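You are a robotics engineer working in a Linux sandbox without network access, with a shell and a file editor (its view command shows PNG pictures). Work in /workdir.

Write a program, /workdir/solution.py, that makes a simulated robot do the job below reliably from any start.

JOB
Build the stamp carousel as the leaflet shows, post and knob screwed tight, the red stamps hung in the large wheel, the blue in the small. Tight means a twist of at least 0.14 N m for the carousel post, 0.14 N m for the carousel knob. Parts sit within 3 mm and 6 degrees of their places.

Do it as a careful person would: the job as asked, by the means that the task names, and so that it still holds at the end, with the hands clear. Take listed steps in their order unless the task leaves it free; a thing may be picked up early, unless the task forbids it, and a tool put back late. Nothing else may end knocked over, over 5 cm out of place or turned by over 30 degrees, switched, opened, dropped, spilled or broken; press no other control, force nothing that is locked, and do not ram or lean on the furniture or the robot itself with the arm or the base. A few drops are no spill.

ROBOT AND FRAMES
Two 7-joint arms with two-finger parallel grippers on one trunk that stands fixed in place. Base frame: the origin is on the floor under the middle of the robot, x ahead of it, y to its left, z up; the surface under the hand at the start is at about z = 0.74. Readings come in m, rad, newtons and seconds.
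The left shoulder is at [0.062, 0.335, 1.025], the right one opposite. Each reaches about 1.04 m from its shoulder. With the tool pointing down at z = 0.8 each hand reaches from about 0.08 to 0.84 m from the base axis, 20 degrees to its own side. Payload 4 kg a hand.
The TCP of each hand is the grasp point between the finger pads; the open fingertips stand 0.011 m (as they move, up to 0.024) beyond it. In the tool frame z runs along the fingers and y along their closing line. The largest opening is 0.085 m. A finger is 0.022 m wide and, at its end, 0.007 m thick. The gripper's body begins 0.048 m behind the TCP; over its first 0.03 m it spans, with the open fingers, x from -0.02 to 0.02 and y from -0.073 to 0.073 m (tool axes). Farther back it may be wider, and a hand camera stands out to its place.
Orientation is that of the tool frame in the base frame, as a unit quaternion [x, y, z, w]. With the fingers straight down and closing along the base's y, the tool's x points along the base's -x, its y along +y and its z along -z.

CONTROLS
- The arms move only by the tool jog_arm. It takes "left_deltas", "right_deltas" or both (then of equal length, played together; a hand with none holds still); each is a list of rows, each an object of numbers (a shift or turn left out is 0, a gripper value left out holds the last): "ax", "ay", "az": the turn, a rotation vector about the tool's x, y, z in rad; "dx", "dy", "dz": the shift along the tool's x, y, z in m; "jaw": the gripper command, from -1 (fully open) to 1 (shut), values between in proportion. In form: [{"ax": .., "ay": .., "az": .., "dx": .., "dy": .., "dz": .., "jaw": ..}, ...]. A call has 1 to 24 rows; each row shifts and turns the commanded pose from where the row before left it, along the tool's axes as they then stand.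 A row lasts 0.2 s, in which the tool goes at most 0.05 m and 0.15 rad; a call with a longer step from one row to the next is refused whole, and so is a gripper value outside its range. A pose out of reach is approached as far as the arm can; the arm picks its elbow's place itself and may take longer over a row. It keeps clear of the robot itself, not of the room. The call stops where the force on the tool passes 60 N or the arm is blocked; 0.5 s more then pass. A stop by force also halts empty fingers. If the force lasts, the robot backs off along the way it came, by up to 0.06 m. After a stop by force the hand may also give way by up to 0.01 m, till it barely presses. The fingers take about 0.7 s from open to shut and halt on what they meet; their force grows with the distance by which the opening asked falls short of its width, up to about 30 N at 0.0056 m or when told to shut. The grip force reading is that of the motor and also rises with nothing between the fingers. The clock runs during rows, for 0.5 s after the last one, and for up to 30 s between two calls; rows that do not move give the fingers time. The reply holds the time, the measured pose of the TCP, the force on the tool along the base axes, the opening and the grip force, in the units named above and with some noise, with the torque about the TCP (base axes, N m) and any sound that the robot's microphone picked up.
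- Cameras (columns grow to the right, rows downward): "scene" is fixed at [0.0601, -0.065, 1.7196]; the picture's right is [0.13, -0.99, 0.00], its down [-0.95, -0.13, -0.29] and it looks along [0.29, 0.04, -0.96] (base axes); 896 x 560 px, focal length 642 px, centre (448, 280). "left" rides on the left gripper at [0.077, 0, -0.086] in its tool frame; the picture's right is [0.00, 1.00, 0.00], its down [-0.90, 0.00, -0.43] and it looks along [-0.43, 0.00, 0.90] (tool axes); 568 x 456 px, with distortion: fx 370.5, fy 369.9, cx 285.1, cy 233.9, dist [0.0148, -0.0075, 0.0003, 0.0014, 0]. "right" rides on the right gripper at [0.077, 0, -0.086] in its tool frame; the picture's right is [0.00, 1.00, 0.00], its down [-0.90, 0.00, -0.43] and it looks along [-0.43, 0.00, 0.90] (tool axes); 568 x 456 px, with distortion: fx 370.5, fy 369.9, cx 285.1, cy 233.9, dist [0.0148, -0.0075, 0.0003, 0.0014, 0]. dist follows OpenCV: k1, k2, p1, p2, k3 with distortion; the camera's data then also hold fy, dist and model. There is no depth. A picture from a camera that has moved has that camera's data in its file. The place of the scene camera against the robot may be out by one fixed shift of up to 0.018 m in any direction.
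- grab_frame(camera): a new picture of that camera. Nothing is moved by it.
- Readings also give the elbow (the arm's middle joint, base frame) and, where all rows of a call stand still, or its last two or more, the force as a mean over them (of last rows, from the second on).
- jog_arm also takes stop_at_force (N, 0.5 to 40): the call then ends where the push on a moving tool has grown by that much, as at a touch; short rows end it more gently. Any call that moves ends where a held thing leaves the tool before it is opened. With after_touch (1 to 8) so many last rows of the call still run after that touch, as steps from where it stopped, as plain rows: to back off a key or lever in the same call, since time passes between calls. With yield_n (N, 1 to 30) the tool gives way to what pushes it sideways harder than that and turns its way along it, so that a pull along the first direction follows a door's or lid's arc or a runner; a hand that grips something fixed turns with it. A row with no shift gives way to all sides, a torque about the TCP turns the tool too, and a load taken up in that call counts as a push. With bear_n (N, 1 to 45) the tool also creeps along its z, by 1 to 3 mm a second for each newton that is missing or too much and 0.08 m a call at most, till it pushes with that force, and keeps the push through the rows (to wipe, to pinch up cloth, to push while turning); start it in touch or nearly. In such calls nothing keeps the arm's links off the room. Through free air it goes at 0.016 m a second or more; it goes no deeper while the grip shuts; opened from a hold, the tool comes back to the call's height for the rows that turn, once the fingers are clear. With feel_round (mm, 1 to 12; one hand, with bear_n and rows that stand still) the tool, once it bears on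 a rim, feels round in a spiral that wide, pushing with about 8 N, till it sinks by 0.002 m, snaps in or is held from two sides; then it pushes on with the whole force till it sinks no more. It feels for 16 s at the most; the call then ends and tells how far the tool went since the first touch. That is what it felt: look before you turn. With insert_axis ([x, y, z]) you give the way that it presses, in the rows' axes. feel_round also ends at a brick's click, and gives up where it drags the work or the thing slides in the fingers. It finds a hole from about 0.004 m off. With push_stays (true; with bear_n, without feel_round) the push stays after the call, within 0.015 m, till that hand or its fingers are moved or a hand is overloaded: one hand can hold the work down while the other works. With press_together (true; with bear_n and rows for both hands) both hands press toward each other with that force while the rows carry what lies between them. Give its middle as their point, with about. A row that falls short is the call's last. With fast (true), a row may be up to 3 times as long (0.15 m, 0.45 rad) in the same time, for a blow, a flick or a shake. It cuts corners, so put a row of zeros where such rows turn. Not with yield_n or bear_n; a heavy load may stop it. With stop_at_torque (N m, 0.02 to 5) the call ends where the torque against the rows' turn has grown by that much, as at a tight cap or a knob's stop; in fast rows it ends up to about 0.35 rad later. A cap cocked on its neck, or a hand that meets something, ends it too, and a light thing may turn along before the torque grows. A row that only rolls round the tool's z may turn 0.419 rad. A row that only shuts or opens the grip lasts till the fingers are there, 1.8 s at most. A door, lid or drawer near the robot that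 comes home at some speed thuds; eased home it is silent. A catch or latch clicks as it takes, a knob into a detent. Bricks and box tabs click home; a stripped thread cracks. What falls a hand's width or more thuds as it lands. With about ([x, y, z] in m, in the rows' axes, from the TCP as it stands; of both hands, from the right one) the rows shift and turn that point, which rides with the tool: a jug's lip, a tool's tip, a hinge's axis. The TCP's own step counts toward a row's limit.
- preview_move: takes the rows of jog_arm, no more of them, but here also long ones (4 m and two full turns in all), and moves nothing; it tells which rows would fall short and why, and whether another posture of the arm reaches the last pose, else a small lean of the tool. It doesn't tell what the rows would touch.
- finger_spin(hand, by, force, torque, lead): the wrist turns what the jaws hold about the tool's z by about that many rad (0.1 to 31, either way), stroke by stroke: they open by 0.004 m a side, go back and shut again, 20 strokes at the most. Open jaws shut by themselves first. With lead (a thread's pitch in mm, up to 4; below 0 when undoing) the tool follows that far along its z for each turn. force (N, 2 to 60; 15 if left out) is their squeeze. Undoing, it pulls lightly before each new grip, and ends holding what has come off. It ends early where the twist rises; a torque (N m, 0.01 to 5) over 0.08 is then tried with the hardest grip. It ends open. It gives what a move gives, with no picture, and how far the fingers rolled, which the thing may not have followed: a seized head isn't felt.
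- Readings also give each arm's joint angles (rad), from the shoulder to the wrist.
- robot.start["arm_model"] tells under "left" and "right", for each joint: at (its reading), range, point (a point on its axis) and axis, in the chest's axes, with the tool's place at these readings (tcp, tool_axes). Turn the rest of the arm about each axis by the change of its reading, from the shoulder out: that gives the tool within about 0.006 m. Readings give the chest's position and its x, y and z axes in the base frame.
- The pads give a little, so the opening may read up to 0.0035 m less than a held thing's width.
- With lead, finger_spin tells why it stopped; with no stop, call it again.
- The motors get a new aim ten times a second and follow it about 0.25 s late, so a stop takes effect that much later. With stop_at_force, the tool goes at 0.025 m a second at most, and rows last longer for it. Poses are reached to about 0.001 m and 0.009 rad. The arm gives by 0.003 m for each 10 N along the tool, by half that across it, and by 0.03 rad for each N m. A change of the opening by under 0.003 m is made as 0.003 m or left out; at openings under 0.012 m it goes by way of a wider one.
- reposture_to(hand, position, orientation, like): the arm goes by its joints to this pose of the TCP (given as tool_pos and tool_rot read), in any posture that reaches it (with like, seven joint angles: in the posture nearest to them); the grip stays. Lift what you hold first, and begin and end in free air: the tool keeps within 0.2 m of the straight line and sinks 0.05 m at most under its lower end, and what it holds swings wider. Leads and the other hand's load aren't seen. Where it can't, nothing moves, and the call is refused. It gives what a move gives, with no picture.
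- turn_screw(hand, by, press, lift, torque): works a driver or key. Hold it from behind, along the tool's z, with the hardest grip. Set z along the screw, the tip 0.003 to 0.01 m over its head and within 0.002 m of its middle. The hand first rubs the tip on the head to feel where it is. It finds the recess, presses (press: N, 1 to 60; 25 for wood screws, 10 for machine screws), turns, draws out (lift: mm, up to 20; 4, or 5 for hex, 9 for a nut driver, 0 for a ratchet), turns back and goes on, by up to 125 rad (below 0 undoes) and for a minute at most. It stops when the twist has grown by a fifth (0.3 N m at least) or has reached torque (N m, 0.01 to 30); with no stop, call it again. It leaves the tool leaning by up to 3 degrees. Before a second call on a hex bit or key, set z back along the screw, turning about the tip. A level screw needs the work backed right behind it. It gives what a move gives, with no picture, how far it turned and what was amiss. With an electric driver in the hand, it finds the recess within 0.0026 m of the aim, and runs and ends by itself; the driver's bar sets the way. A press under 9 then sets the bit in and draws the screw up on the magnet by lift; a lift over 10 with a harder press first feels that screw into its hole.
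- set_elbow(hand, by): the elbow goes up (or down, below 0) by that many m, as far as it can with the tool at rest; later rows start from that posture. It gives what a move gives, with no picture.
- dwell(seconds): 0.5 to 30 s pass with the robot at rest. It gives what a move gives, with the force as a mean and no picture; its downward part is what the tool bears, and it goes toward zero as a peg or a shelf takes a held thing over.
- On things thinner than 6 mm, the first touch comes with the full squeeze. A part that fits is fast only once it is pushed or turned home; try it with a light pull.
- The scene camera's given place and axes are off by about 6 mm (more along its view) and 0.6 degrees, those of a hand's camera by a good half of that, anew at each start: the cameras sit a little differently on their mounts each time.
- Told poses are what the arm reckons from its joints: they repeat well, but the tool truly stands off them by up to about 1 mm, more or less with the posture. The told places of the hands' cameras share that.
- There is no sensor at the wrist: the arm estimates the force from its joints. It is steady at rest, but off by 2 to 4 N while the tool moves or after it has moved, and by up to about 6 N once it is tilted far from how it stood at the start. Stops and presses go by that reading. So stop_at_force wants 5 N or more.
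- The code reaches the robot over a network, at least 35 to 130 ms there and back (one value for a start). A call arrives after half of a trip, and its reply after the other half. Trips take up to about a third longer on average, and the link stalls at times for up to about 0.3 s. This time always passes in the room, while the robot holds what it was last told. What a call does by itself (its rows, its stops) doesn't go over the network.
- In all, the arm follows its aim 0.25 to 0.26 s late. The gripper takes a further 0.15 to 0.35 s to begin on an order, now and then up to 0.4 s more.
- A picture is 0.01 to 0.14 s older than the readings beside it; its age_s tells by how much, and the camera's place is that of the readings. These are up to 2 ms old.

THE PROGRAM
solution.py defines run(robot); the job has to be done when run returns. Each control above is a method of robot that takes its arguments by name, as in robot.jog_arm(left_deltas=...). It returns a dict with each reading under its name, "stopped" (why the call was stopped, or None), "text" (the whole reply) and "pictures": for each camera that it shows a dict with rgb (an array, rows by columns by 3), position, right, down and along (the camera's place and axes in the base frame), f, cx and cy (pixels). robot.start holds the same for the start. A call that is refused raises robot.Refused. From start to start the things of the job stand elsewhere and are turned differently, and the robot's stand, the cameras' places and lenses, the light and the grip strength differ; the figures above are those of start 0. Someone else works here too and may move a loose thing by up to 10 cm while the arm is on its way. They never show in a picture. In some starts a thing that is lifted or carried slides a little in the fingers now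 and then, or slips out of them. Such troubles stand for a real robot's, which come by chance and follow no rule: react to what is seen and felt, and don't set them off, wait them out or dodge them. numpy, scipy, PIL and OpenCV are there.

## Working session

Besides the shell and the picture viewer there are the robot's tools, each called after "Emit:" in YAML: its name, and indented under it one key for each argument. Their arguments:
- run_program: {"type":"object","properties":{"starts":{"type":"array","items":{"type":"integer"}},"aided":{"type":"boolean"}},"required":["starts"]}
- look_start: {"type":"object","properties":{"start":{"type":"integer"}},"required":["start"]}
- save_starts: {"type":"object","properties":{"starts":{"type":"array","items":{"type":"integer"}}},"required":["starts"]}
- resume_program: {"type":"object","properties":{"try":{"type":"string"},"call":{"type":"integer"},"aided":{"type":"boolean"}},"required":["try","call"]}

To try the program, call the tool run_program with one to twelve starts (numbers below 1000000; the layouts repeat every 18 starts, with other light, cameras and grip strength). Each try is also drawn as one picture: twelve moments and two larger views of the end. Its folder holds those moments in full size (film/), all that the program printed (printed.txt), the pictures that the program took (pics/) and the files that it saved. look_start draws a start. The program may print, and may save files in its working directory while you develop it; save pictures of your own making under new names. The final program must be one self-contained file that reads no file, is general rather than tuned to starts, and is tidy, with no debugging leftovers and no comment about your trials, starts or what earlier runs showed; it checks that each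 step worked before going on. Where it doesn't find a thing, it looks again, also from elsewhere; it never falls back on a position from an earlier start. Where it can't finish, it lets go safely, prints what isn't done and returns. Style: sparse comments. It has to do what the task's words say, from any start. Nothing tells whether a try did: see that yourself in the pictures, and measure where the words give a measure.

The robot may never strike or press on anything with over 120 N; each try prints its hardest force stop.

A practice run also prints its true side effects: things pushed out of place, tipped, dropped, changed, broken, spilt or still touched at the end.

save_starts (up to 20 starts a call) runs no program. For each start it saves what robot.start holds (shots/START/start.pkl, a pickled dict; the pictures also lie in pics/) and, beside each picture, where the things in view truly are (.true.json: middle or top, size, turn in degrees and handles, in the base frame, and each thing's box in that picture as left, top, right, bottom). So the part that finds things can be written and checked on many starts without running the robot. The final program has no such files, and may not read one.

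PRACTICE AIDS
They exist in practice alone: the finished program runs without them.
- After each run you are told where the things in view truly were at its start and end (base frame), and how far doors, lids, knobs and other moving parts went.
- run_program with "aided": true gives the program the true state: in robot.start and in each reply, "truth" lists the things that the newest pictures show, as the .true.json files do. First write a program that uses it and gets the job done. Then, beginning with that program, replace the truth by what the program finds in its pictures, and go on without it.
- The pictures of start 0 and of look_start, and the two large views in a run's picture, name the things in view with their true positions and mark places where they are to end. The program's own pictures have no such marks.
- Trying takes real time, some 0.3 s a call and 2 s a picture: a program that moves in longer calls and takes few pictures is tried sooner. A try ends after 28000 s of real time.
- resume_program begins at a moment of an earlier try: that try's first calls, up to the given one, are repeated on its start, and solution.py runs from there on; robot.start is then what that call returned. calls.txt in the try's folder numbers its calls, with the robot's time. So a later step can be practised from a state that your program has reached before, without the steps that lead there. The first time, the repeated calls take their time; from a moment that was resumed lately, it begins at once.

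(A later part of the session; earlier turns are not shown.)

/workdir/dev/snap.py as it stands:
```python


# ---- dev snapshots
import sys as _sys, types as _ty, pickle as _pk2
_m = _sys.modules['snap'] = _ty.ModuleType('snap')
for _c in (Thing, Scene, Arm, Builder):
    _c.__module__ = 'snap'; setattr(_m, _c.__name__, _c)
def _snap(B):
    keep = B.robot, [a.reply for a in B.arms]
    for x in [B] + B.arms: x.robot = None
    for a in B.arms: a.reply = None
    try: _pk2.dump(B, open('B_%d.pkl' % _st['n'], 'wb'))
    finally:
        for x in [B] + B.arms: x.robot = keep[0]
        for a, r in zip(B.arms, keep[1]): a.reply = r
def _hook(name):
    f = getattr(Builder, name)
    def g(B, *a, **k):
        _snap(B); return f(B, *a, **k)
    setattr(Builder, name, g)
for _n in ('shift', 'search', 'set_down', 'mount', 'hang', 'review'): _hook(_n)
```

```bash
cd /workdir && grep -v '   try' runs/032_start171/log.txt | cut -c1-220 | grep -v -e '   slot' -e 'no way' -e '   track' | awk '$1>=245 && $1<=322'
```

```text
 246  350    hold [0.062 0.049 0.   ] 0.0 [0.83 0.83 0.83 0.83 0.17 0.84 0.84 0.83] 0.49
 249  356    hold [-0.059 -0.007 -0.   ] -0.0 [0.8  0.8  0.8  0.24 0.19 0.81 0.81 0.8 ] 0.49
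 250  360    steer [-0.501 -0.85 ]
 251  362 hang red 2 left [ 0.421  0.04   0.867  2.601 -0.006] off [1.19  0.49  0.501] [0.0, 0.6, 1.1]
 254  364    hung [ 1.114 -0.197  0.   ] 0.76 0.59
 256  368 pick red left [ 0.337  0.217  0.819  2.618 -0.   ] room 0.03 22
 257  368    sight [ 0.161 -1.612  0.   ] 0.88 1.0
 259  371    sight [-0.057 -0.037  0.   ] 0.86 1.0
 261  372    grip 0.0216 [-0.302  0.    70.699] [-0.11   0.451 -0.001] 0.85
 263  374    hold [0.02  0.033 0.   ] 0.0 [0.85 0.85 0.85 0.85 0.14 0.86 0.86 0.85] 0.51
 264  374       | left hand would fall short: row 4, 5, 6, 7, 8, 9 (row 4: joint 6, 7 at its end (1 is at the shoulder); short by 0.004 m and 0.017 rad; another posture of the arm reaches the last pose)
 264  374    cannot left [ 0.387 -0.038  0.879  3.658 -0.001] 7
 265  374       | left hand would fall short: row 2, 3, 4, 5 (row 2: joint 6, 7 at its end (1 is at the shoulder); short by 0.058 m and 0.244 rad; another posture of the arm reaches the last pose)
 265  374    cannot left [ 0.387 -0.038  0.879  3.658 -0.001] 3
 266  374       | left hand would fall short: row 6 (row 6: joint 6, 7 at its end (1 is at the shoulder); short by 0.005 m and 0.017 rad; another posture of the arm reaches the last pose)
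 266  374    cannot left [ 0.387 -0.039  0.879  3.208 -0.001] 8
 269  382    hold [-0.053 -0.139 -0.   ] 0.0 [0.77 0.77 0.77 0.76 0.16 0.77 0.77 0.77] 0.51
 270  386    steer [ 0.63 -1.12]
 271  388 hang red 3 left [ 0.422 -0.02   0.866  3.193 -0.001] off [0.49  0.317 0.201] [-0.7, -0.7, 2.4]
 274  390    hung [0.177 1.31  0.   ] 0.76 0.59
 275  393       | left hand out of reach, approached as far as the arm can: row 3 (row 3: joint 6, 7 at its end (1 is at the shoulder); short by 0.023 m and 0.0 rad)
 275  393       short left [0.38 0.5  1.08 1.9  0.  ] [  41.9 -517.6  -65.5] [0.7, 1.4, 1.0] 
 277  397 pick red right [ 0.433 -0.247  0.819 -1.833 -0.   ] room 0.03 22
 278  397    sight [-0.492 -1.966  0.   ] 0.83 1.0
 280  400    sight [-0.154 -0.63   0.   ] 0.76 1.0
 282  401    grip 0.0216 [-1.085 -0.    69.698] [-0.055 -0.222 -0.   ] 0.75
 284  403    hold [ 0.062 -0.041  0.   ] -0.0 [0.82 0.82 0.82 0.81 0.15 0.84 0.84 0.82] 0.49
 285  404       | left hand out of reach, approached as far as the arm can: row 1 (row 1: joint 6, 7 at its end (1 is at the shoulder); short by 0.023 m and 0.0 rad)
 285  404       short left [0.38 0.5  1.08 1.9  0.  ] [  41.6 -515.8  -55. ] [1.0, 0.8, 0.8] 
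 286  404       | right hand would fall short: row 4, 5, 6, 7 (row 4: the arm would meet the other arm; short by 0.011 m and 0.0 rad; no clear posture reaches the last pose from here; it does with the tool turned by [0.1
 286  404    cannot right [ 0.477 -0.088  0.878 -1.54   0.002] 5
 287  404       | right hand would fall short: row 3, 4, 5 (row 3: the arm would meet the other arm; short by 0.02 m and 0.0 rad; no clear posture reaches the last pose from here; it does with the tool turned by [0.175, 
 287  404    cannot right [ 0.477 -0.088  0.878 -1.54   0.002] 3
 288  406       | left hand out of reach, approached as far as the arm can: row 1 (row 1: joint 6, 7 at its end (1 is at the shoulder); short by 0.019 m and 0.017 rad)
 288  406       short left [0.38 0.5  1.08 1.9  0.  ] [  41.  -514.1  -47.1] [1.8, 0.0, 0.5] 
 289  406       | right hand would fall short: row 4, 5, 6, 7 (row 4: the arm would meet the other arm; short by 0.011 m and 0.0 rad; no clear posture reaches the last pose from here; it does with the tool turned by [0.1
 289  406    cannot right [ 0.477 -0.088  0.878 -1.99   0.002] 5
 290  406       | right hand would fall short: row 3, 4, 5 (row 3: the arm would meet the other arm; short by 0.029 m and 0.0 rad; no clear posture reaches the last pose from here; it does with the tool turned by [0.105,
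 290  406    cannot right [ 0.477 -0.088  0.878 -1.99   0.002] 3
 291  407       | left hand out of reach, approached as far as the arm can: row 1 (row 1: joint 6, 7 at its end (1 is at the shoulder); short by 0.018 m and 0.017 rad)
 291  407       short left [0.38 0.5  1.08 1.9  0.  ] [  41.4 -513.3  -41.2] [1.0, -0.1, -0.1] 
 292  407       | right hand would fall short: row 4, 5, 6, 7 (row 4: the arm would meet the other arm; short by 0.021 m and 0.0 rad; no clear posture reaches the last pose from here; it does with the tool turned by [0.0
 292  407    cannot right [ 0.476 -0.088  0.878 -1.09   0.002] 5
 293  407       | right hand would fall short: row 3, 4, 5 (row 3: the arm would meet the other arm; short by 0.03 m and 0.0 rad; no clear posture reaches the last pose from here; it does with the tool turned by [0.087, 
 293  407    cannot right [ 0.476 -0.088  0.878 -1.09   0.002] 3
 294  408       | left hand out of reach, approached as far as the arm can: row 1 (row 1: joint 6, 7 at its end (1 is at the shoulder); short by 0.032 m and 0.017 rad)
 294  408       short left [0.38 0.5  1.08 1.9  0.  ] [  40.9 -511.6  -32.8] [1.0, 0.2, 0.2] 
 295  408       | right hand would fall short: row 6, 7, 8, 9 (row 6: the arm would meet the other arm; short by 0.01 m and 0.0 rad; no clear posture reaches the last pose from here; it does with the tool turned by [0.17
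 295  408    cannot right [ 0.476 -0.09   0.878 -4.682  0.002] 5
 296  408       | right hand would fall short: row 4, 5, 6, 7 (row 4: the arm would meet the other arm; short by 0.004 m and 0.07 rad; no clear posture reaches the last pose from here; it does with the tool turned by [0.
 296  408    cannot right [ 0.476 -0.09   0.878 -4.682  0.002] 3
 297  410       | left hand out of reach, approached as far as the arm can: row 1 (row 1: joint 6, 7 at its end (1 is at the shoulder); short by 0.023 m and 0.017 rad)
 297  410       short left [0.38 0.5  1.08 1.9  0.  ] [  40.5 -509.   -22.4] [1.2, 0.0, 0.1] 
 298  410       | right hand would fall short: row 5, 7, 8 (row 5: the arm would meet the other arm; short by 0.02 m and 0.0 rad; no clear posture reaches the last pose from here; it does with the tool turned by [0.087, 
 298  410    cannot right [ 0.477 -0.09   0.878 -4.232  0.002] 5
 299  410       | right hand would fall short: row 3, 5, 6 (row 3: the arm would meet the other arm; short by 0.003 m and 0.052 rad; no clear posture reaches the last pose from here; it does with the tool turned by [0.08
 299  410    cannot right [ 0.477 -0.09   0.878 -4.232  0.002] 3
 300  411       | left hand out of reach, approached as far as the arm can: row 1 (row 1: joint 6, 7 at its end (1 is at the shoulder); short by 0.017 m and 0.0 rad)
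 300  411       short left [0.38 0.5  1.08 1.9  0.  ] [  39.6 -507.8  -16.9] [1.2, 0.3, -0.6] 
 301  411       | right hand would fall short: row 6, 7, 8, 9 (row 6: the arm would meet the other arm; short by 0.018 m and 0.0 rad; no clear posture reaches the last pose from here; it does with the tool turned by [0.1
 301  411    cannot right [ 0.476 -0.09   0.878 -5.132  0.002] 5
 302  411       | right hand would fall short: row 4, 5, 6, 7 (row 4: the arm would meet the other arm; short by 0.007 m and 0.14 rad; no clear posture reaches the last pose from here; it does with the tool turned by [0.
 302  411    cannot right [ 0.476 -0.09   0.878 -5.132  0.002] 3
 303  413       | left hand out of reach, approached as far as the arm can: row 1 (row 1: joint 6, 7 at its end (1 is at the shoulder); short by 0.01 m and 0.017 rad)
 303  413       short left [0.38 0.5  1.08 1.9  0.  ] [  40.1 -506.7  -10.1] [1.3, 0.3, -0.2] 
 304  413       | right hand would fall short: row 7, 8, 9, 10, 11 (row 7: the arm would meet the other arm; short by 0.038 m and 0.175 rad; no clear posture reaches the last pose from here; it does with the tool turned 
 304  413    cannot right [0.557 0.062 0.878 0.104 0.002] 9
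 305  413       | right hand would fall short: row 2, 3, 4, 5, 6 (row 2: the arm would meet the other arm; short by 0.012 m and 0.07 rad; no clear posture reaches the last pose from here; it does with the tool turned by 
 305  413    cannot right [0.557 0.062 0.878 0.104 0.002] 3
 306  414       | left hand out of reach, approached as far as the arm can: row 1 (row 1: joint 6, 7 at its end (1 is at the shoulder); short by 0.006 m and 0.0 rad)
 306  414       short left [0.38 0.5  1.08 1.9  0.  ] [  39.3 -505.9   -5.5] [1.7, -0.1, 0.5] 
 307  414       | right hand would fall short: row 7, 8, 9, 10, 11 (row 7: the arm would meet the other arm; short by 0.029 m and 0.157 rad; no clear posture reaches the last pose from here; it does with the tool turned 
 307  414    cannot right [0.557 0.062 0.878 0.554 0.002] 9
 308  414       | right hand would fall short: row 3, 4, 5, 6 (row 3: the arm would meet the other arm; short by 0.167 m and 1.204 rad; no clear posture reaches the last pose from here; it does with the tool turned by [0
 308  414    cannot right [0.557 0.062 0.878 0.554 0.002] 3
 313  428    hold [-0.188  0.011 -0.   ] 0.0 [0.8  0.82 0.82 0.8  0.13 0.82 0.82 0.8 ] 0.49
 314  431    steer [ 0.958 -1.604]
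 315  433 hang red 0 right [ 0.527  0.04   0.865 -2.587  0.002] off [ 1.328 -0.298 -0.197] [-0.3, -0.2, 0.9]
 318  436    hung [ 1.459 -0.119  0.   ] 0.79 0.57
 320  439 pick red right [ 0.312  0.076  0.819 -2.094 -0.   ] room 0.03 22
 321  439    sight [ 0.334 -1.412  0.   ] 0.83 1.0
```

```bash
cd /workdir && cat src/6_build.py
```

```text
# ---------------------------------------------------------------- the carousel

# The leaflet's steps: a part with the heights (mm) of its seat and of the spindle's tip, or stamps with their wheel.
STEPS = [('washer', 80, 120), ('large', 85, 120), ('red', 'large'), ('post', 108, 120),
         ('washer', 184, 222), ('small', 189, 222), ('blue', 'small'), ('knob', 211, 222)]
STAMPS = {'large': 'red', 'small': 'blue'}
HANG = 0.039  # of a stamp's underside below its wheel's
TURNS = {'post': 4, 'knob': 6}  # from the first touch of the threads to the seat
STROKE = 3.0  # rad
# Torques in N m, with room for the error of the arm's estimate; the lesser ones serve only where the fingers slip.
SNUG, TIGHT = 0.2, (0.3, 0.24, 0.18)


class Builder(Hands):
    def __init__(self, robot):
        super().__init__(robot)
        self.stack, self.hung, self.doubtful, self.step, self.troubled = [], {}, set(), STEPS[0], False

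    def slot(self, wheel, k):
        """Its direction, and the place of the stamp that hangs in it."""
        _, pitch, slots = WHEELS[wheel.kind]
        angle = wheel.yaw + 2 * np.pi * k / slots
        return angle, wheel.o + pitch * MM * heading(angle) - HANG * UP

    def drift(self, wheel):
        """How far the wheel is turned from the leaflet's picture, in which two slots lie along the mat."""
        return wrap(wheel.yaw - self.scene.mat.yaw - np.pi / 2, 2 * np.pi / WHEELS[wheel.kind][2])

    def follow_wheels(self):
        for (wheel, k), stamp in self.hung.items():
            stamp.o = self.slot(wheel, k)[1]

    def track(self, thing, views, shifts=(), least=0.4):
        """Measures the carousel by one of its parts, a wheel's turn also by its stamps; tells whether it was seen."""
        laden, stamps = copy.copy(thing), [stamp for (wheel, _), stamp in self.hung.items() if wheel is thing]
        laden.riders = [stamp.seen_from(thing.o, thing.R) for stamp in stamps]
        seen = refit(laden, views, self.scene.without(thing, *stamps), shifts)
        log('   track', thing.kind, (seen.o - thing.o)[:2] * 1000, round(np.degrees(seen.yaw), 1), round(seen.support, 2), round(seen.shown, 2)) #DEV
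        if seen.support < least or seen.shown < (0.12 if thing.kind in WHEELS else 0.3):
            return False
        thing.R = seen.R
        seen = fit(Thing(thing.kind, seen.o, seen.R), views, self.scene.without(thing), slack(xy=0.001), (2, 1.2))
        for part in [self.scene.base] + self.stack:
            part.o = np.r_[seen.o[:2], part.o[2]]
        self.follow_wheels()
        return True

    def find_spindle(self, views):
        return any(self.track(t, views) for t in self.stack[::-1] + [self.scene.base] if t.kind != 'washer')

    def examine(self, views, least):
        """Also follows the carousel, checks its slots, and finds a part that was left on the spindle."""
        scene, wheels = self.scene, [t for t in self.stack if t.kind in WHEELS]
        self.hung = {slot: stamp for slot, stamp in self.hung.items() if stamp in scene.things}
        for thing in wheels or [scene.base]:
            near = nearest_views(views, thing.mark, 4)
            if not self.track(thing, near):
                spots = sorted((s for view in near for s in round_spots(view, thing.kind, thing.o[2])),
                               key=lambda s: -s[0])
                self.track(thing, near, [p - thing.o for _, p in spots[:3]], 0.55)
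        for wheel, k in ((wheel, k) for wheel in wheels for k in range(WHEELS[wheel.kind][2])):
            angle, place = self.slot(wheel, k)
            stamp = self.hung.get((wheel, k)) or Thing(STAMPS[wheel.kind], place)
            seen = refit(stamp, nearest_views(views, stamp.mark, 4), scene.without(stamp),
                         np.outer([0.005, 0.01], heading(angle)))
            log('   slot', wheel.kind, k, (wheel, k) in self.hung, (seen.o - stamp.o)[:2] * 1000, round(seen.support, 2), round(seen.shown, 2)) #DEV
            if stamp in scene.things and seen.shown > 0.5 and seen.support < 0.25:
                scene.forget(self.hung.pop((wheel, k)))
            elif stamp not in scene.things and seen.support > least and scene.missing(stamp.kind):
                stamp.loose, self.hung[wheel, k] = False, stamp
                scene.things.append(stamp)
            if stamp in scene.things and seen.support > least and apart(seen.o, place) > 0.0025:
                self.doubtful.add((wheel, k))
        super().examine(views, least)
        kind, *heights = self.step
        if len(heights) == 2 and scene.missing(kind):
            places = [scene.base.at(z * MM) for z in range(heights[0], heights[1] + 2, 4)]
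            fits = [fit(Thing(kind, p), nearest_views(views, p, 4), scene.without(), slack(xy=0.001, z=0.002), (3, 1.5))
                    for p in places]
            if kind in WHEELS:
                fits = [refit(t, nearest_views(views, t.o, 4), scene.without()) for t in fits]
            best = max(fits, key=lambda t: t.support)
            log('   on the spindle?', kind, best.o, best.support) #DEV
            scene.things += [best] * bool(best.support > least)

    def on_spindle(self, thing):
        return apart(thing.o, self.scene.base.o) < 0.005 and thing.tilt < 0.25

    def clear_ground(self):
        """Moves one part that stands too near the spindle; tells whether there was one."""
        near = [t for t in self.scene.loose() if t.kind != 'large' and not self.on_spindle(t)
                and np.hypot(*(t.points - self.scene.base.o)[:, :2].T).min() < KEEP_CLEAR]
        if near:
            self.move_aside(near[0])
        return bool(near)

    def stand_up(self):
        """Sees to one tipped part, while there is most room; tells whether none was left that can be got at."""
        return not any(self.shift(t) for t in self.scene.loose() if t.tilt > 0.25 and t in self.scene.things)

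    def available(self, kind):
        if not self.scene.loose(kind):
            self.search()
        if not self.scene.loose(kind):
            raise Unfinished('a %s cannot be found' % NAMES[kind])
        return self.scene.loose(kind)

    def handiness(self, arm, thing):
        """Lower is better; over 1 the arm cannot take the part where it is."""
        stretch = arm.stretch(np.r_[thing.mark + 0.02 * UP, 0, 0])
        return 2.0 if stretch > 0.98 else 0.6 * stretch + 0.3 * (arm is not self.arm)

    def mount(self, kind, seat, tip):
        """Makes one attempt to put a part on the spindle; tells whether it is on."""
        scene = self.scene
        seat, tip = scene.base.o[2] + seat * MM, scene.base.o[2] + tip * MM
        above = np.r_[scene.base.o[:2], tip + 0.06, 0, 0]
        arm, thing = min(itertools.product(self.arms, self.available(kind)), key=lambda o: self.handiness(*o)
                         + 3 * (o[0].stretch(above) > 0.98) + (o[1].tilt > 0.25) - 2 * self.on_spindle(o[1]))
        yaw = bearing(scene.base.o - arm.shoulder) + arm.sign * (2.6 if kind in TURNS else 1.6)
        if kind in WHEELS and not self.on_spindle(thing) and self.travel(arm, above + [0, 0, 0, yaw, 0]):
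            if not self.find_spindle([arm.look()]):  # now, as the wheel will hide it
                raise Mishap('the carousel is not where it was')
        if not self.fetch(arm, thing, yaw):
            return False
        if not self.on_spindle(thing):
            self.lift(arm)
            self.line_up(arm, seat, tip, yaw)
        self.thread(arm, seat + TURNS.get(kind, 0) * PITCH * MM, tip)
        if kind in TURNS:
            self.screw(arm, seat)
        thing.o, thing.R = np.r_[scene.base.o[:2], seat], spin(thing.yaw)
        self.release(arm)
        seen = refit(thing, [arm.look()], scene.without(thing))
        log('   mounted', (seen.o - thing.o) * 1000, round(seen.support, 2), round(seen.shown, 2)) #DEV
        if seen.support < 0.3:
            scene.forget(thing)
            raise Mishap('the %s is not on its seat' % NAMES[kind])
        thing.R, thing.loose = seen.R, False
        self.stack.append(thing)
        return True

    def line_up(self, arm, seat, tip, easy):
        """Brings the held part just over the spindle's tip, at about the easy yaw."""
        thing, base = arm.held, self.scene.base

        def over(z, yaw):
            return pose_at(np.r_[base.o[:2], z], arm.hold.o, yaw, lean(arm.hold))
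        yaws = yaws_like(easy, 0.5)
        if thing.kind in WHEELS:
            yaws = yaws_like(arm.pose[3] - self.drift(thing), 2 * np.pi / WHEELS[thing.kind][2])
        for yaw in sorted(yaws, key=lambda a: abs(a - easy))[:5]:
            if self.travel(arm, over(tip + 0.02, yaw), then=[over(seat, yaw)]):
                break
        else:
            raise Mishap('the %s hand does not reach the spindle' % arm.side)
        view = self.check_hold(arm, 0.05 if thing.kind in TURNS else 0.15)
        if thing.kind not in WHEELS and not self.find_spindle([view]):
            raise Mishap('the carousel is not where it was')
        arm.settle(over(tip + 0.004, yaw))
        log('mount', thing.kind, arm.side, arm.pose, 'off', (thing.o - base.o)[:2] * 1000) #DEV

    def thread(self, arm, rest, tip):
        """Lowers the held part over the spindle till it rests at that height, feeling round where it catches."""
        thing = arm.held
        leeway = 0.003 if thing.kind in TURNS else 0.012  # a loose fit slides down the rest by itself

        def lower(z, stride):
            return thing.o[2] < z or arm.creep(raised(arm.pose, z - thing.o[2]), stride=stride)
        for _ in range(3):
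            lower(max(rest, tip - 0.016), 0.001) and lower(rest + 0.003, 0.003) and lower(rest - 0.0015, 0.001)
            if thing.o[2] > rest + leeway and thing.kind in TURNS:
                self.measure_hold(arm)
            log('   lowered', (thing.o[2] - rest) * 1000, arm.reply[arm.side + '_force']) #DEV
            if thing.o[2] > rest + leeway:
                arm.feel(3 if thing.o[2] > tip - 0.004 else 2)
            if thing.o[2] < rest + 0.003 or (thing.o[2] < rest + leeway and not lower(rest, 0.002)):
                return
        raise Mishap('the %s does not go down the spindle' % NAMES[thing.kind])

    def screw(self, arm, seat):
        """Screws the part down, and checks by the turns it took that the twist comes from its seat."""
        thing, (tips, width), needed = arm.held, MM * np.array(GRIPS[arm.held.kind]), TURNS[arm.held.kind]
        turns = max(0.0, needed - (thing.o[2] + MM - seat) / (PITCH * MM))  # it may have been left part way down
        # Strokes keep to the middle of the wrist's range; near its ends the elbow swings and the hand strays.
        end = bearing(arm.wrist(arm.pose)) + arm.sign * np.pi - STROKE / 2
        start = np.r_[thing.mark, end + STROKE, 0]
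        while turns < needed + 3:
            rolled, snug = arm.twist(float(np.clip(arm.pose[3] - end, 0.5, STROKE)), SNUG)
            turns += max(rolled / (2 * np.pi), 0.1)
            arm.move(level(start, seat + max(needed - turns, 0) * PITCH * MM + tips + TIP))
            if snug and turns < needed / 2:
                for _ in range(3):
                    if arm.opening > width + 0.003:
                        arm.twist(-4 * np.pi, 1.0)
                break
            if (snug or turns > needed + 1) and any(arm.twist(0.5, torque, force=60)[1] for torque in TIGHT):
                return
        if arm.opening > width + 0.003:
            self.release(arm)
            self.scene.forget(thing)
        raise Mishap('the thread of the %s did not take' % NAMES[thing.kind])

    def hanging_poses(self, arm, wheel, k, hold):
        """The ways into a slot, best first: a cost, and the poses beside the rim, in the slot and at rest."""
        angle, place = self.slot(wheel, k)
        beside = place + (wheel.radius + hold.radius + 0.01 - apart(place, wheel.o)) * heading(angle)
        ways = []
        for swing, cost in ((0, 0), (0.45, 0.5), (-0.45, 0.5), (np.pi, 1.5), (np.pi - 0.45, 2), (np.pi + 0.45, 2)):
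            for yaw in yaws_like(angle + swing, 2 * np.pi):
                way = [pose_at(point + up * UP, hold.o, yaw, lean(hold))
                       for point, up in ((beside, 0.013), (place, 0.013), (place, 0.0005))]
                strain = max(map(arm.strain, way))
                if strain < 1:
                    ways.append((cost + 2 * strain ** 4 + self.tries(way[0]), way))
        return sorted(ways, key=lambda w: w[0])

    def ways_in(self, arm, wheel, k):
        """The best ways into a slot for a stamp that is yet to be taken, also leaning: cost, poses and hold."""
        kind, ways = STAMPS[wheel.kind], []
        for tilt in (0, -0.2, 0.2):
            axes = frame([0, 0, 0, 0, tilt])
            hold = Thing(kind, [0, 0, TIP] - GRIPS[kind][0] * MM * axes[2], axes.T)
            ways += [(cost + 6 * abs(tilt), way, hold) for cost, way in self.hanging_poses(arm, wheel, k, hold)]
        return sorted(ways, key=lambda w: w[0])[:4]

    def in_the_way(self, poses, hold):
        return [t for t in self.scene.loose()
                if min(self.scene.gaps(poses, 0.032, hold, self.scene.without(t))) < 0.005]

    def hang(self, kind, wheel):
        """Makes one attempt to hang a stamp; tells whether the wheel was full."""
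        scene, wheel = self.scene, next(t for t in self.stack if t.kind == wheel)
        for k in [k for w, k in self.doubtful if w is wheel]:
            self.revisit(wheel, k)
        empty = [k for k in range(WHEELS[wheel.kind][2]) if (wheel, k) not in self.hung]
        if not empty:
            return True
        stamps, choices = self.available(kind), []

        def far(arm, point):
            return np.linalg.norm(point - self.other(arm).shoulder) - np.linalg.norm(point - arm.shoulder)
        for arm, k in itertools.product(self.arms, empty):
            for cost, way, hold in self.ways_in(arm, wheel, k):
                obstacles = self.in_the_way(way, hold)
                for stamp in stamps:
                    others = [t for t in obstacles if t is not stamp]
                    trouble = 3 * (self.handiness(arm, stamp) > 1) + (stamp.tilt > 0.25) + 2 * len(others) + 0.5 * cost
                    # Each hand begins with the stamps and slots that the other one reaches worst.
                    order = 0.3 * (arm is not self.arm) - far(arm, stamp.o) - far(arm, way[1][:3])
                    choices.append((trouble + order, arm, k, way[0], stamp, others))
        if not choices:
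            raise Unfinished('a slot of the %s is out of reach' % NAMES[wheel.kind])
        _, arm, k, planned, stamp, others = min(choices, key=lambda c: c[0])
        if others:
            self.move_aside(others[0])
        if others or not self.fetch(arm, stamp, *planned[3:]):
            return False
        self.lift(arm)
        for k, way in ((j, way) for j in sorted(empty, key=lambda j: j != k)
                       for _, way in self.hanging_poses(arm, wheel, j, arm.hold)):
            if min(scene.gaps(way, 0.032, arm.hold, [stamp, wheel])) > 0.002 and self.travel(arm, way[0], then=way[1:]):
                self.tried.append(way[0])
                self.insert(arm, wheel, k)
                self.check_slot(arm, wheel, k)
                return False
        self.tried.append(planned)
        raise Mishap('no free slot can be reached')

    def insert(self, arm, wheel, k):
        """Slides the held stamp into the slot beside it, turns the wheel back by it if need be, and lets it down."""
        stamp, view, yaw = arm.held, self.check_hold(arm, 0.12), arm.pose[3]
        in_view = np.cos(yaw - self.slot(wheel, k)[0]) > 0  # else the fingers hide the wheel
        if in_view and not self.track(wheel, [view]):
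            raise Mishap('the carousel is not where it was')
        ways, place = [way for _, way in self.hanging_poses(arm, wheel, k, arm.hold)], self.slot(wheel, k)[1]
        beside, inside, rest = min(ways or [[arm.pose] * 3], key=lambda way: abs(way[0][3] - yaw))
        if arm.creep(beside, inside) and apart(stamp.o, place) < 0.005:
            wheel.R = spin(wheel.yaw - np.clip(self.drift(wheel), -0.06, 0.06))
            self.follow_wheels()
            shift, place = np.r_[self.slot(wheel, k)[1] - place, 0, 0], self.slot(wheel, k)[1]
            log('   steer', shift[:2] * 1000) #DEV
            arm.creep(inside + shift, rest + shift, stride=0.003)
        if stamp.o[2] > place[2] + 0.003:
            self.measure_hold(arm)
        log('hang', stamp.kind, k, arm.side, arm.pose, 'off', (stamp.o - place) * 1000, arm.reply[arm.side + '_force']) #DEV
        if stamp.o[2] > place[2] + 0.003 or stamp.tilt > 0.12:
            arm.move(level(arm.pose, inside[2]), beside, stride=0.01)
            raise Mishap('the stamp did not go into the slot')
        self.release(arm)
        stamp.o, stamp.R, stamp.loose, self.hung[wheel, k] = place, np.eye(3), False, stamp

    def check_slot(self, arm, wheel, k):
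        """Looks at the hung stamp under the hand, and sets it right if it is off its place."""
        for _ in range(3):
            stamp, views = self.hung.pop((wheel, k)), [arm.look()]
            self.track(wheel, views)
            angle, place = self.slot(wheel, k)
            stamp.o, self.hung[wheel, k] = place, stamp
            seen = refit(stamp, views, self.scene.without(stamp), AROUND + [0.01 * heading(angle)])
            log('   hung', (seen.o - stamp.o) * 1000, round(seen.support, 2), round(seen.shown, 2)) #DEV
            if seen.support < 0.35:
                self.scene.forget(stamp)
                raise Mishap('the stamp did not stay in its slot')
            if apart(seen.o, place) < 0.0025:
                return
            stamp.o, (tips, width) = seen.o, MM * np.array(GRIPS[stamp.kind])
            self.close_on(arm, stamp, pose_at(stamp.at(tips + 0.002), [0, 0, TIP], *arm.pose[3:]), width)
            rest = pose_at(place, arm.hold.o, arm.pose[3], lean(arm.hold))
            arm.creep(raised(arm.pose, 0.004), raised(rest, 0.004), rest, stride=0.003)
            self.release(arm)
        print('A %s may be off its place.' % NAMES[stamp.kind])

    def revisit(self, wheel, k):
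        self.doubtful.remove((wheel, k))
        ways = sorted(((cost, arm, way[2]) for arm in self.arms for cost, way, _ in self.ways_in(arm, wheel, k)),
                      key=lambda w: w[0])
        for _, arm, rest in ways:
            if (wheel, k) in self.hung and self.travel(arm, raised(rest, 0.04), then=[rest], opening=0.034):
                return self.check_slot(arm, wheel, k)

    def persist(self, attempt, patience):
        """Repeats the attempt, recovering from so many mishaps, till it says that it is done; tells whether it did."""
        for _ in range(60):
            try:
                if self.troubled:
                    self.recover()
                    self.search()
                    self.troubled = False
                if attempt():
                    return True
            except (Mishap, self.robot.Refused) as mishap:
                print('Trouble: %s.' % mishap)
                self.troubled, patience = True, patience - 1
                if patience < 0:
                    break
        return False

    def do(self, step):
        self.step = step
        self.persist(self.stand_up, 2)
        attempt = self.hang if len(step) == 2 else self.mount
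        if not self.persist(lambda: not self.clear_ground() and attempt(*step), 12):
            raise Unfinished('the %s could not be put in place' % NAMES[step[0]])

    def review(self):
        """Looks the carousel over and hangs again any stamp that has come out."""
        self.examine(self.views_over(self.arm, SURVEY[3:]), 0.56)
        for step in STEPS:
            if len(step) == 2:
                self.do(step)


def run(robot):
    builder = Builder(robot)
    to_do = [(NAMES[step[0]] + 's' * (len(step) == 2), functools.partial(builder.do, step)) for step in STEPS]
    to_do = [('finding the parts', builder.survey)] + to_do + [('the last check', builder.review)]
    try:
        while to_do:
            to_do[0][1]()
            del to_do[0]
        print('The carousel is built.')
    except (Unfinished, Mishap, robot.Refused) as reason:
        print('Stopped: %s. Not done: %s.' % (reason, ', '.join(name for name, _ in to_do)))
    builder.leave()
```

```bash
cd /workdir && cat dev/joints.py; cat build.sh; ls dev runs | head -150; ls runs/032_start171 | head; ls runs/032_start171/* | head -30
```

```text
import pickle,glob,sys,numpy as np
np.set_printoptions(precision=2,suppress=True,linewidth=200)
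def recs(d):
    with open(d+'/rec.pkl','rb') as f:
        while True:
            try: yield pickle.load(f)
            except Exception: return
for d in sorted(sum((glob.glob('runs/'+a+'_*') for a in sys.argv[1:]),[])):
    J={'left':[],'right':[]}; fs=0; j1=0
    for i,(n,k,r) in enumerate(recs(d)):
        if n=='preview_move' and 'fall short' in r.get('text',''): fs+=1; j1+='joint 1 ' in r['text']
        for s in J:
            if s+'_joint angles' in r: J[s].append([i]+list(r[s+'_joint angles'])+list(r[s+'_tool_pos']))
    out=[]
    for s in J:
        a=np.array(J[s]); neg=a[a[:,2]<0]
        out.append('%s min j2 %.2f max|j1| %.2f'%(s[0],a[:,2].min(),abs(a[:,1]).max())+(' first neg at %d %s (%d)'%(neg[0,0],neg[0,8:],len(neg)) if len(neg) else ''))
    print(d[5:],'short',fs,j1,' | '.join(out))
#!/bin/bash
cd /workdir
if [ "$1" = final ]; then cat src/*.py | grep -v '#DEV' > solution.py; else cat src/*.py dev/snap.py "$@" dev/rec.py > solution.py; fi
python -m py_compile solution.py && wc -l solution.py
dev:
B_012_start9_41.pkl
cur.py
e1.py
e2.py
e3.py
e4.py
ends.py
fake.py
final_030.py
finals.py
holds_a.pkl
holds_b.pkl
inject.py
joints.py
lib.py
margins.py
meas.py
mk_wheelset.py
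pic.py
rec.py
replay.py
replay2.py
res.pkl
s1.py
scen.py
snap.py
spins.py
spins2.py
spins3.py
src_014
src_016
src_019
src_020
src_029
src_030
st.py
st010a.pkl
st010b.pkl
sub.py
t_base.py
t_cal.py
t_det.py
t_drag.py
t_hold.py
t_hold2.py
t_hold3.py
t_hold4.py
t_insp.py
t_leaf.py
t_route.py
t_search.py
t_spots.py
t_stale.py
t_tipped.py
t_vivid.py
t_wheel.py
t_wheel2.py
tr.py
upto.py
v0.py
v010.py
v012.py
v013.py
wheelset.pkl
x_kin.py
x_knob.py
x_lib.py
x_lib2.py
x_screw.py
x_spin.py
yaws.py

runs:
002_start2
003_start0
004_start0
005_start3
006_start3
007_start3
008_start17
008_start5
008_start8
009_start0
009_start1
009_start12
009_start13
009_start15
009_start4
009_start6
009_start9
010_start0
010_start2
010_start3
010_start7
011_start3
012_start13
012_start2
012_start7
012_start9
013_start18
013_start25
013_start5
013_start9
014_start1
014_start12
014_start17
014_start25
014_start3
014_start4
014_start6
014_start8
015_start1
015_start10
015_start11
015_start14
015_start15
015_start16
015_start17
015_start43
016_start11
016_start14
016_start15
016_start3
017_start11
017_start15
017_start2
017_start3
018_start11
018_start14
018_start2
018_start3
019_start100
019_start101
019_start102
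019_start103
019_start104
019_start105
019_start106
019_start107
019_start108
019_start109
019_start110
019_start111
020_start102
020_start112
020_start113
020_start114
020_start115
020_start116
B_120.pkl
B_128.pkl
B_146.pkl
B_156.pkl
B_165.pkl
B_173.pkl
B_196.pkl
B_219.pkl
B_237.pkl
B_254.pkl
runs/032_start171/B_120.pkl
runs/032_start171/B_128.pkl
runs/032_start171/B_146.pkl
runs/032_start171/B_156.pkl
runs/032_start171/B_165.pkl
runs/032_start171/B_173.pkl
runs/032_start171/B_196.pkl
runs/032_start171/B_219.pkl
runs/032_start171/B_237.pkl
runs/032_start171/B_254.pkl
runs/032_start171/B_274.pkl
runs/032_start171/B_318.pkl
runs/032_start171/B_336.pkl
runs/032_start171/B_353.pkl
runs/032_start171/B_397.pkl
runs/032_start171/B_40.pkl
runs/032_start171/B_417.pkl
runs/032_start171/B_440.pkl
runs/032_start171/B_457.pkl
runs/032_start171/B_474.pkl
runs/032_start171/B_493.pkl
runs/032_start171/B_505.pkl
runs/032_start171/B_514.pkl
runs/032_start171/B_532.pkl
runs/032_start171/B_593.pkl
runs/032_start171/B_60.pkl
runs/032_start171/B_600.pkl
runs/032_start171/B_69.pkl
runs/032_start171/B_88.pkl
runs/032_start171/B_97.pkl
```

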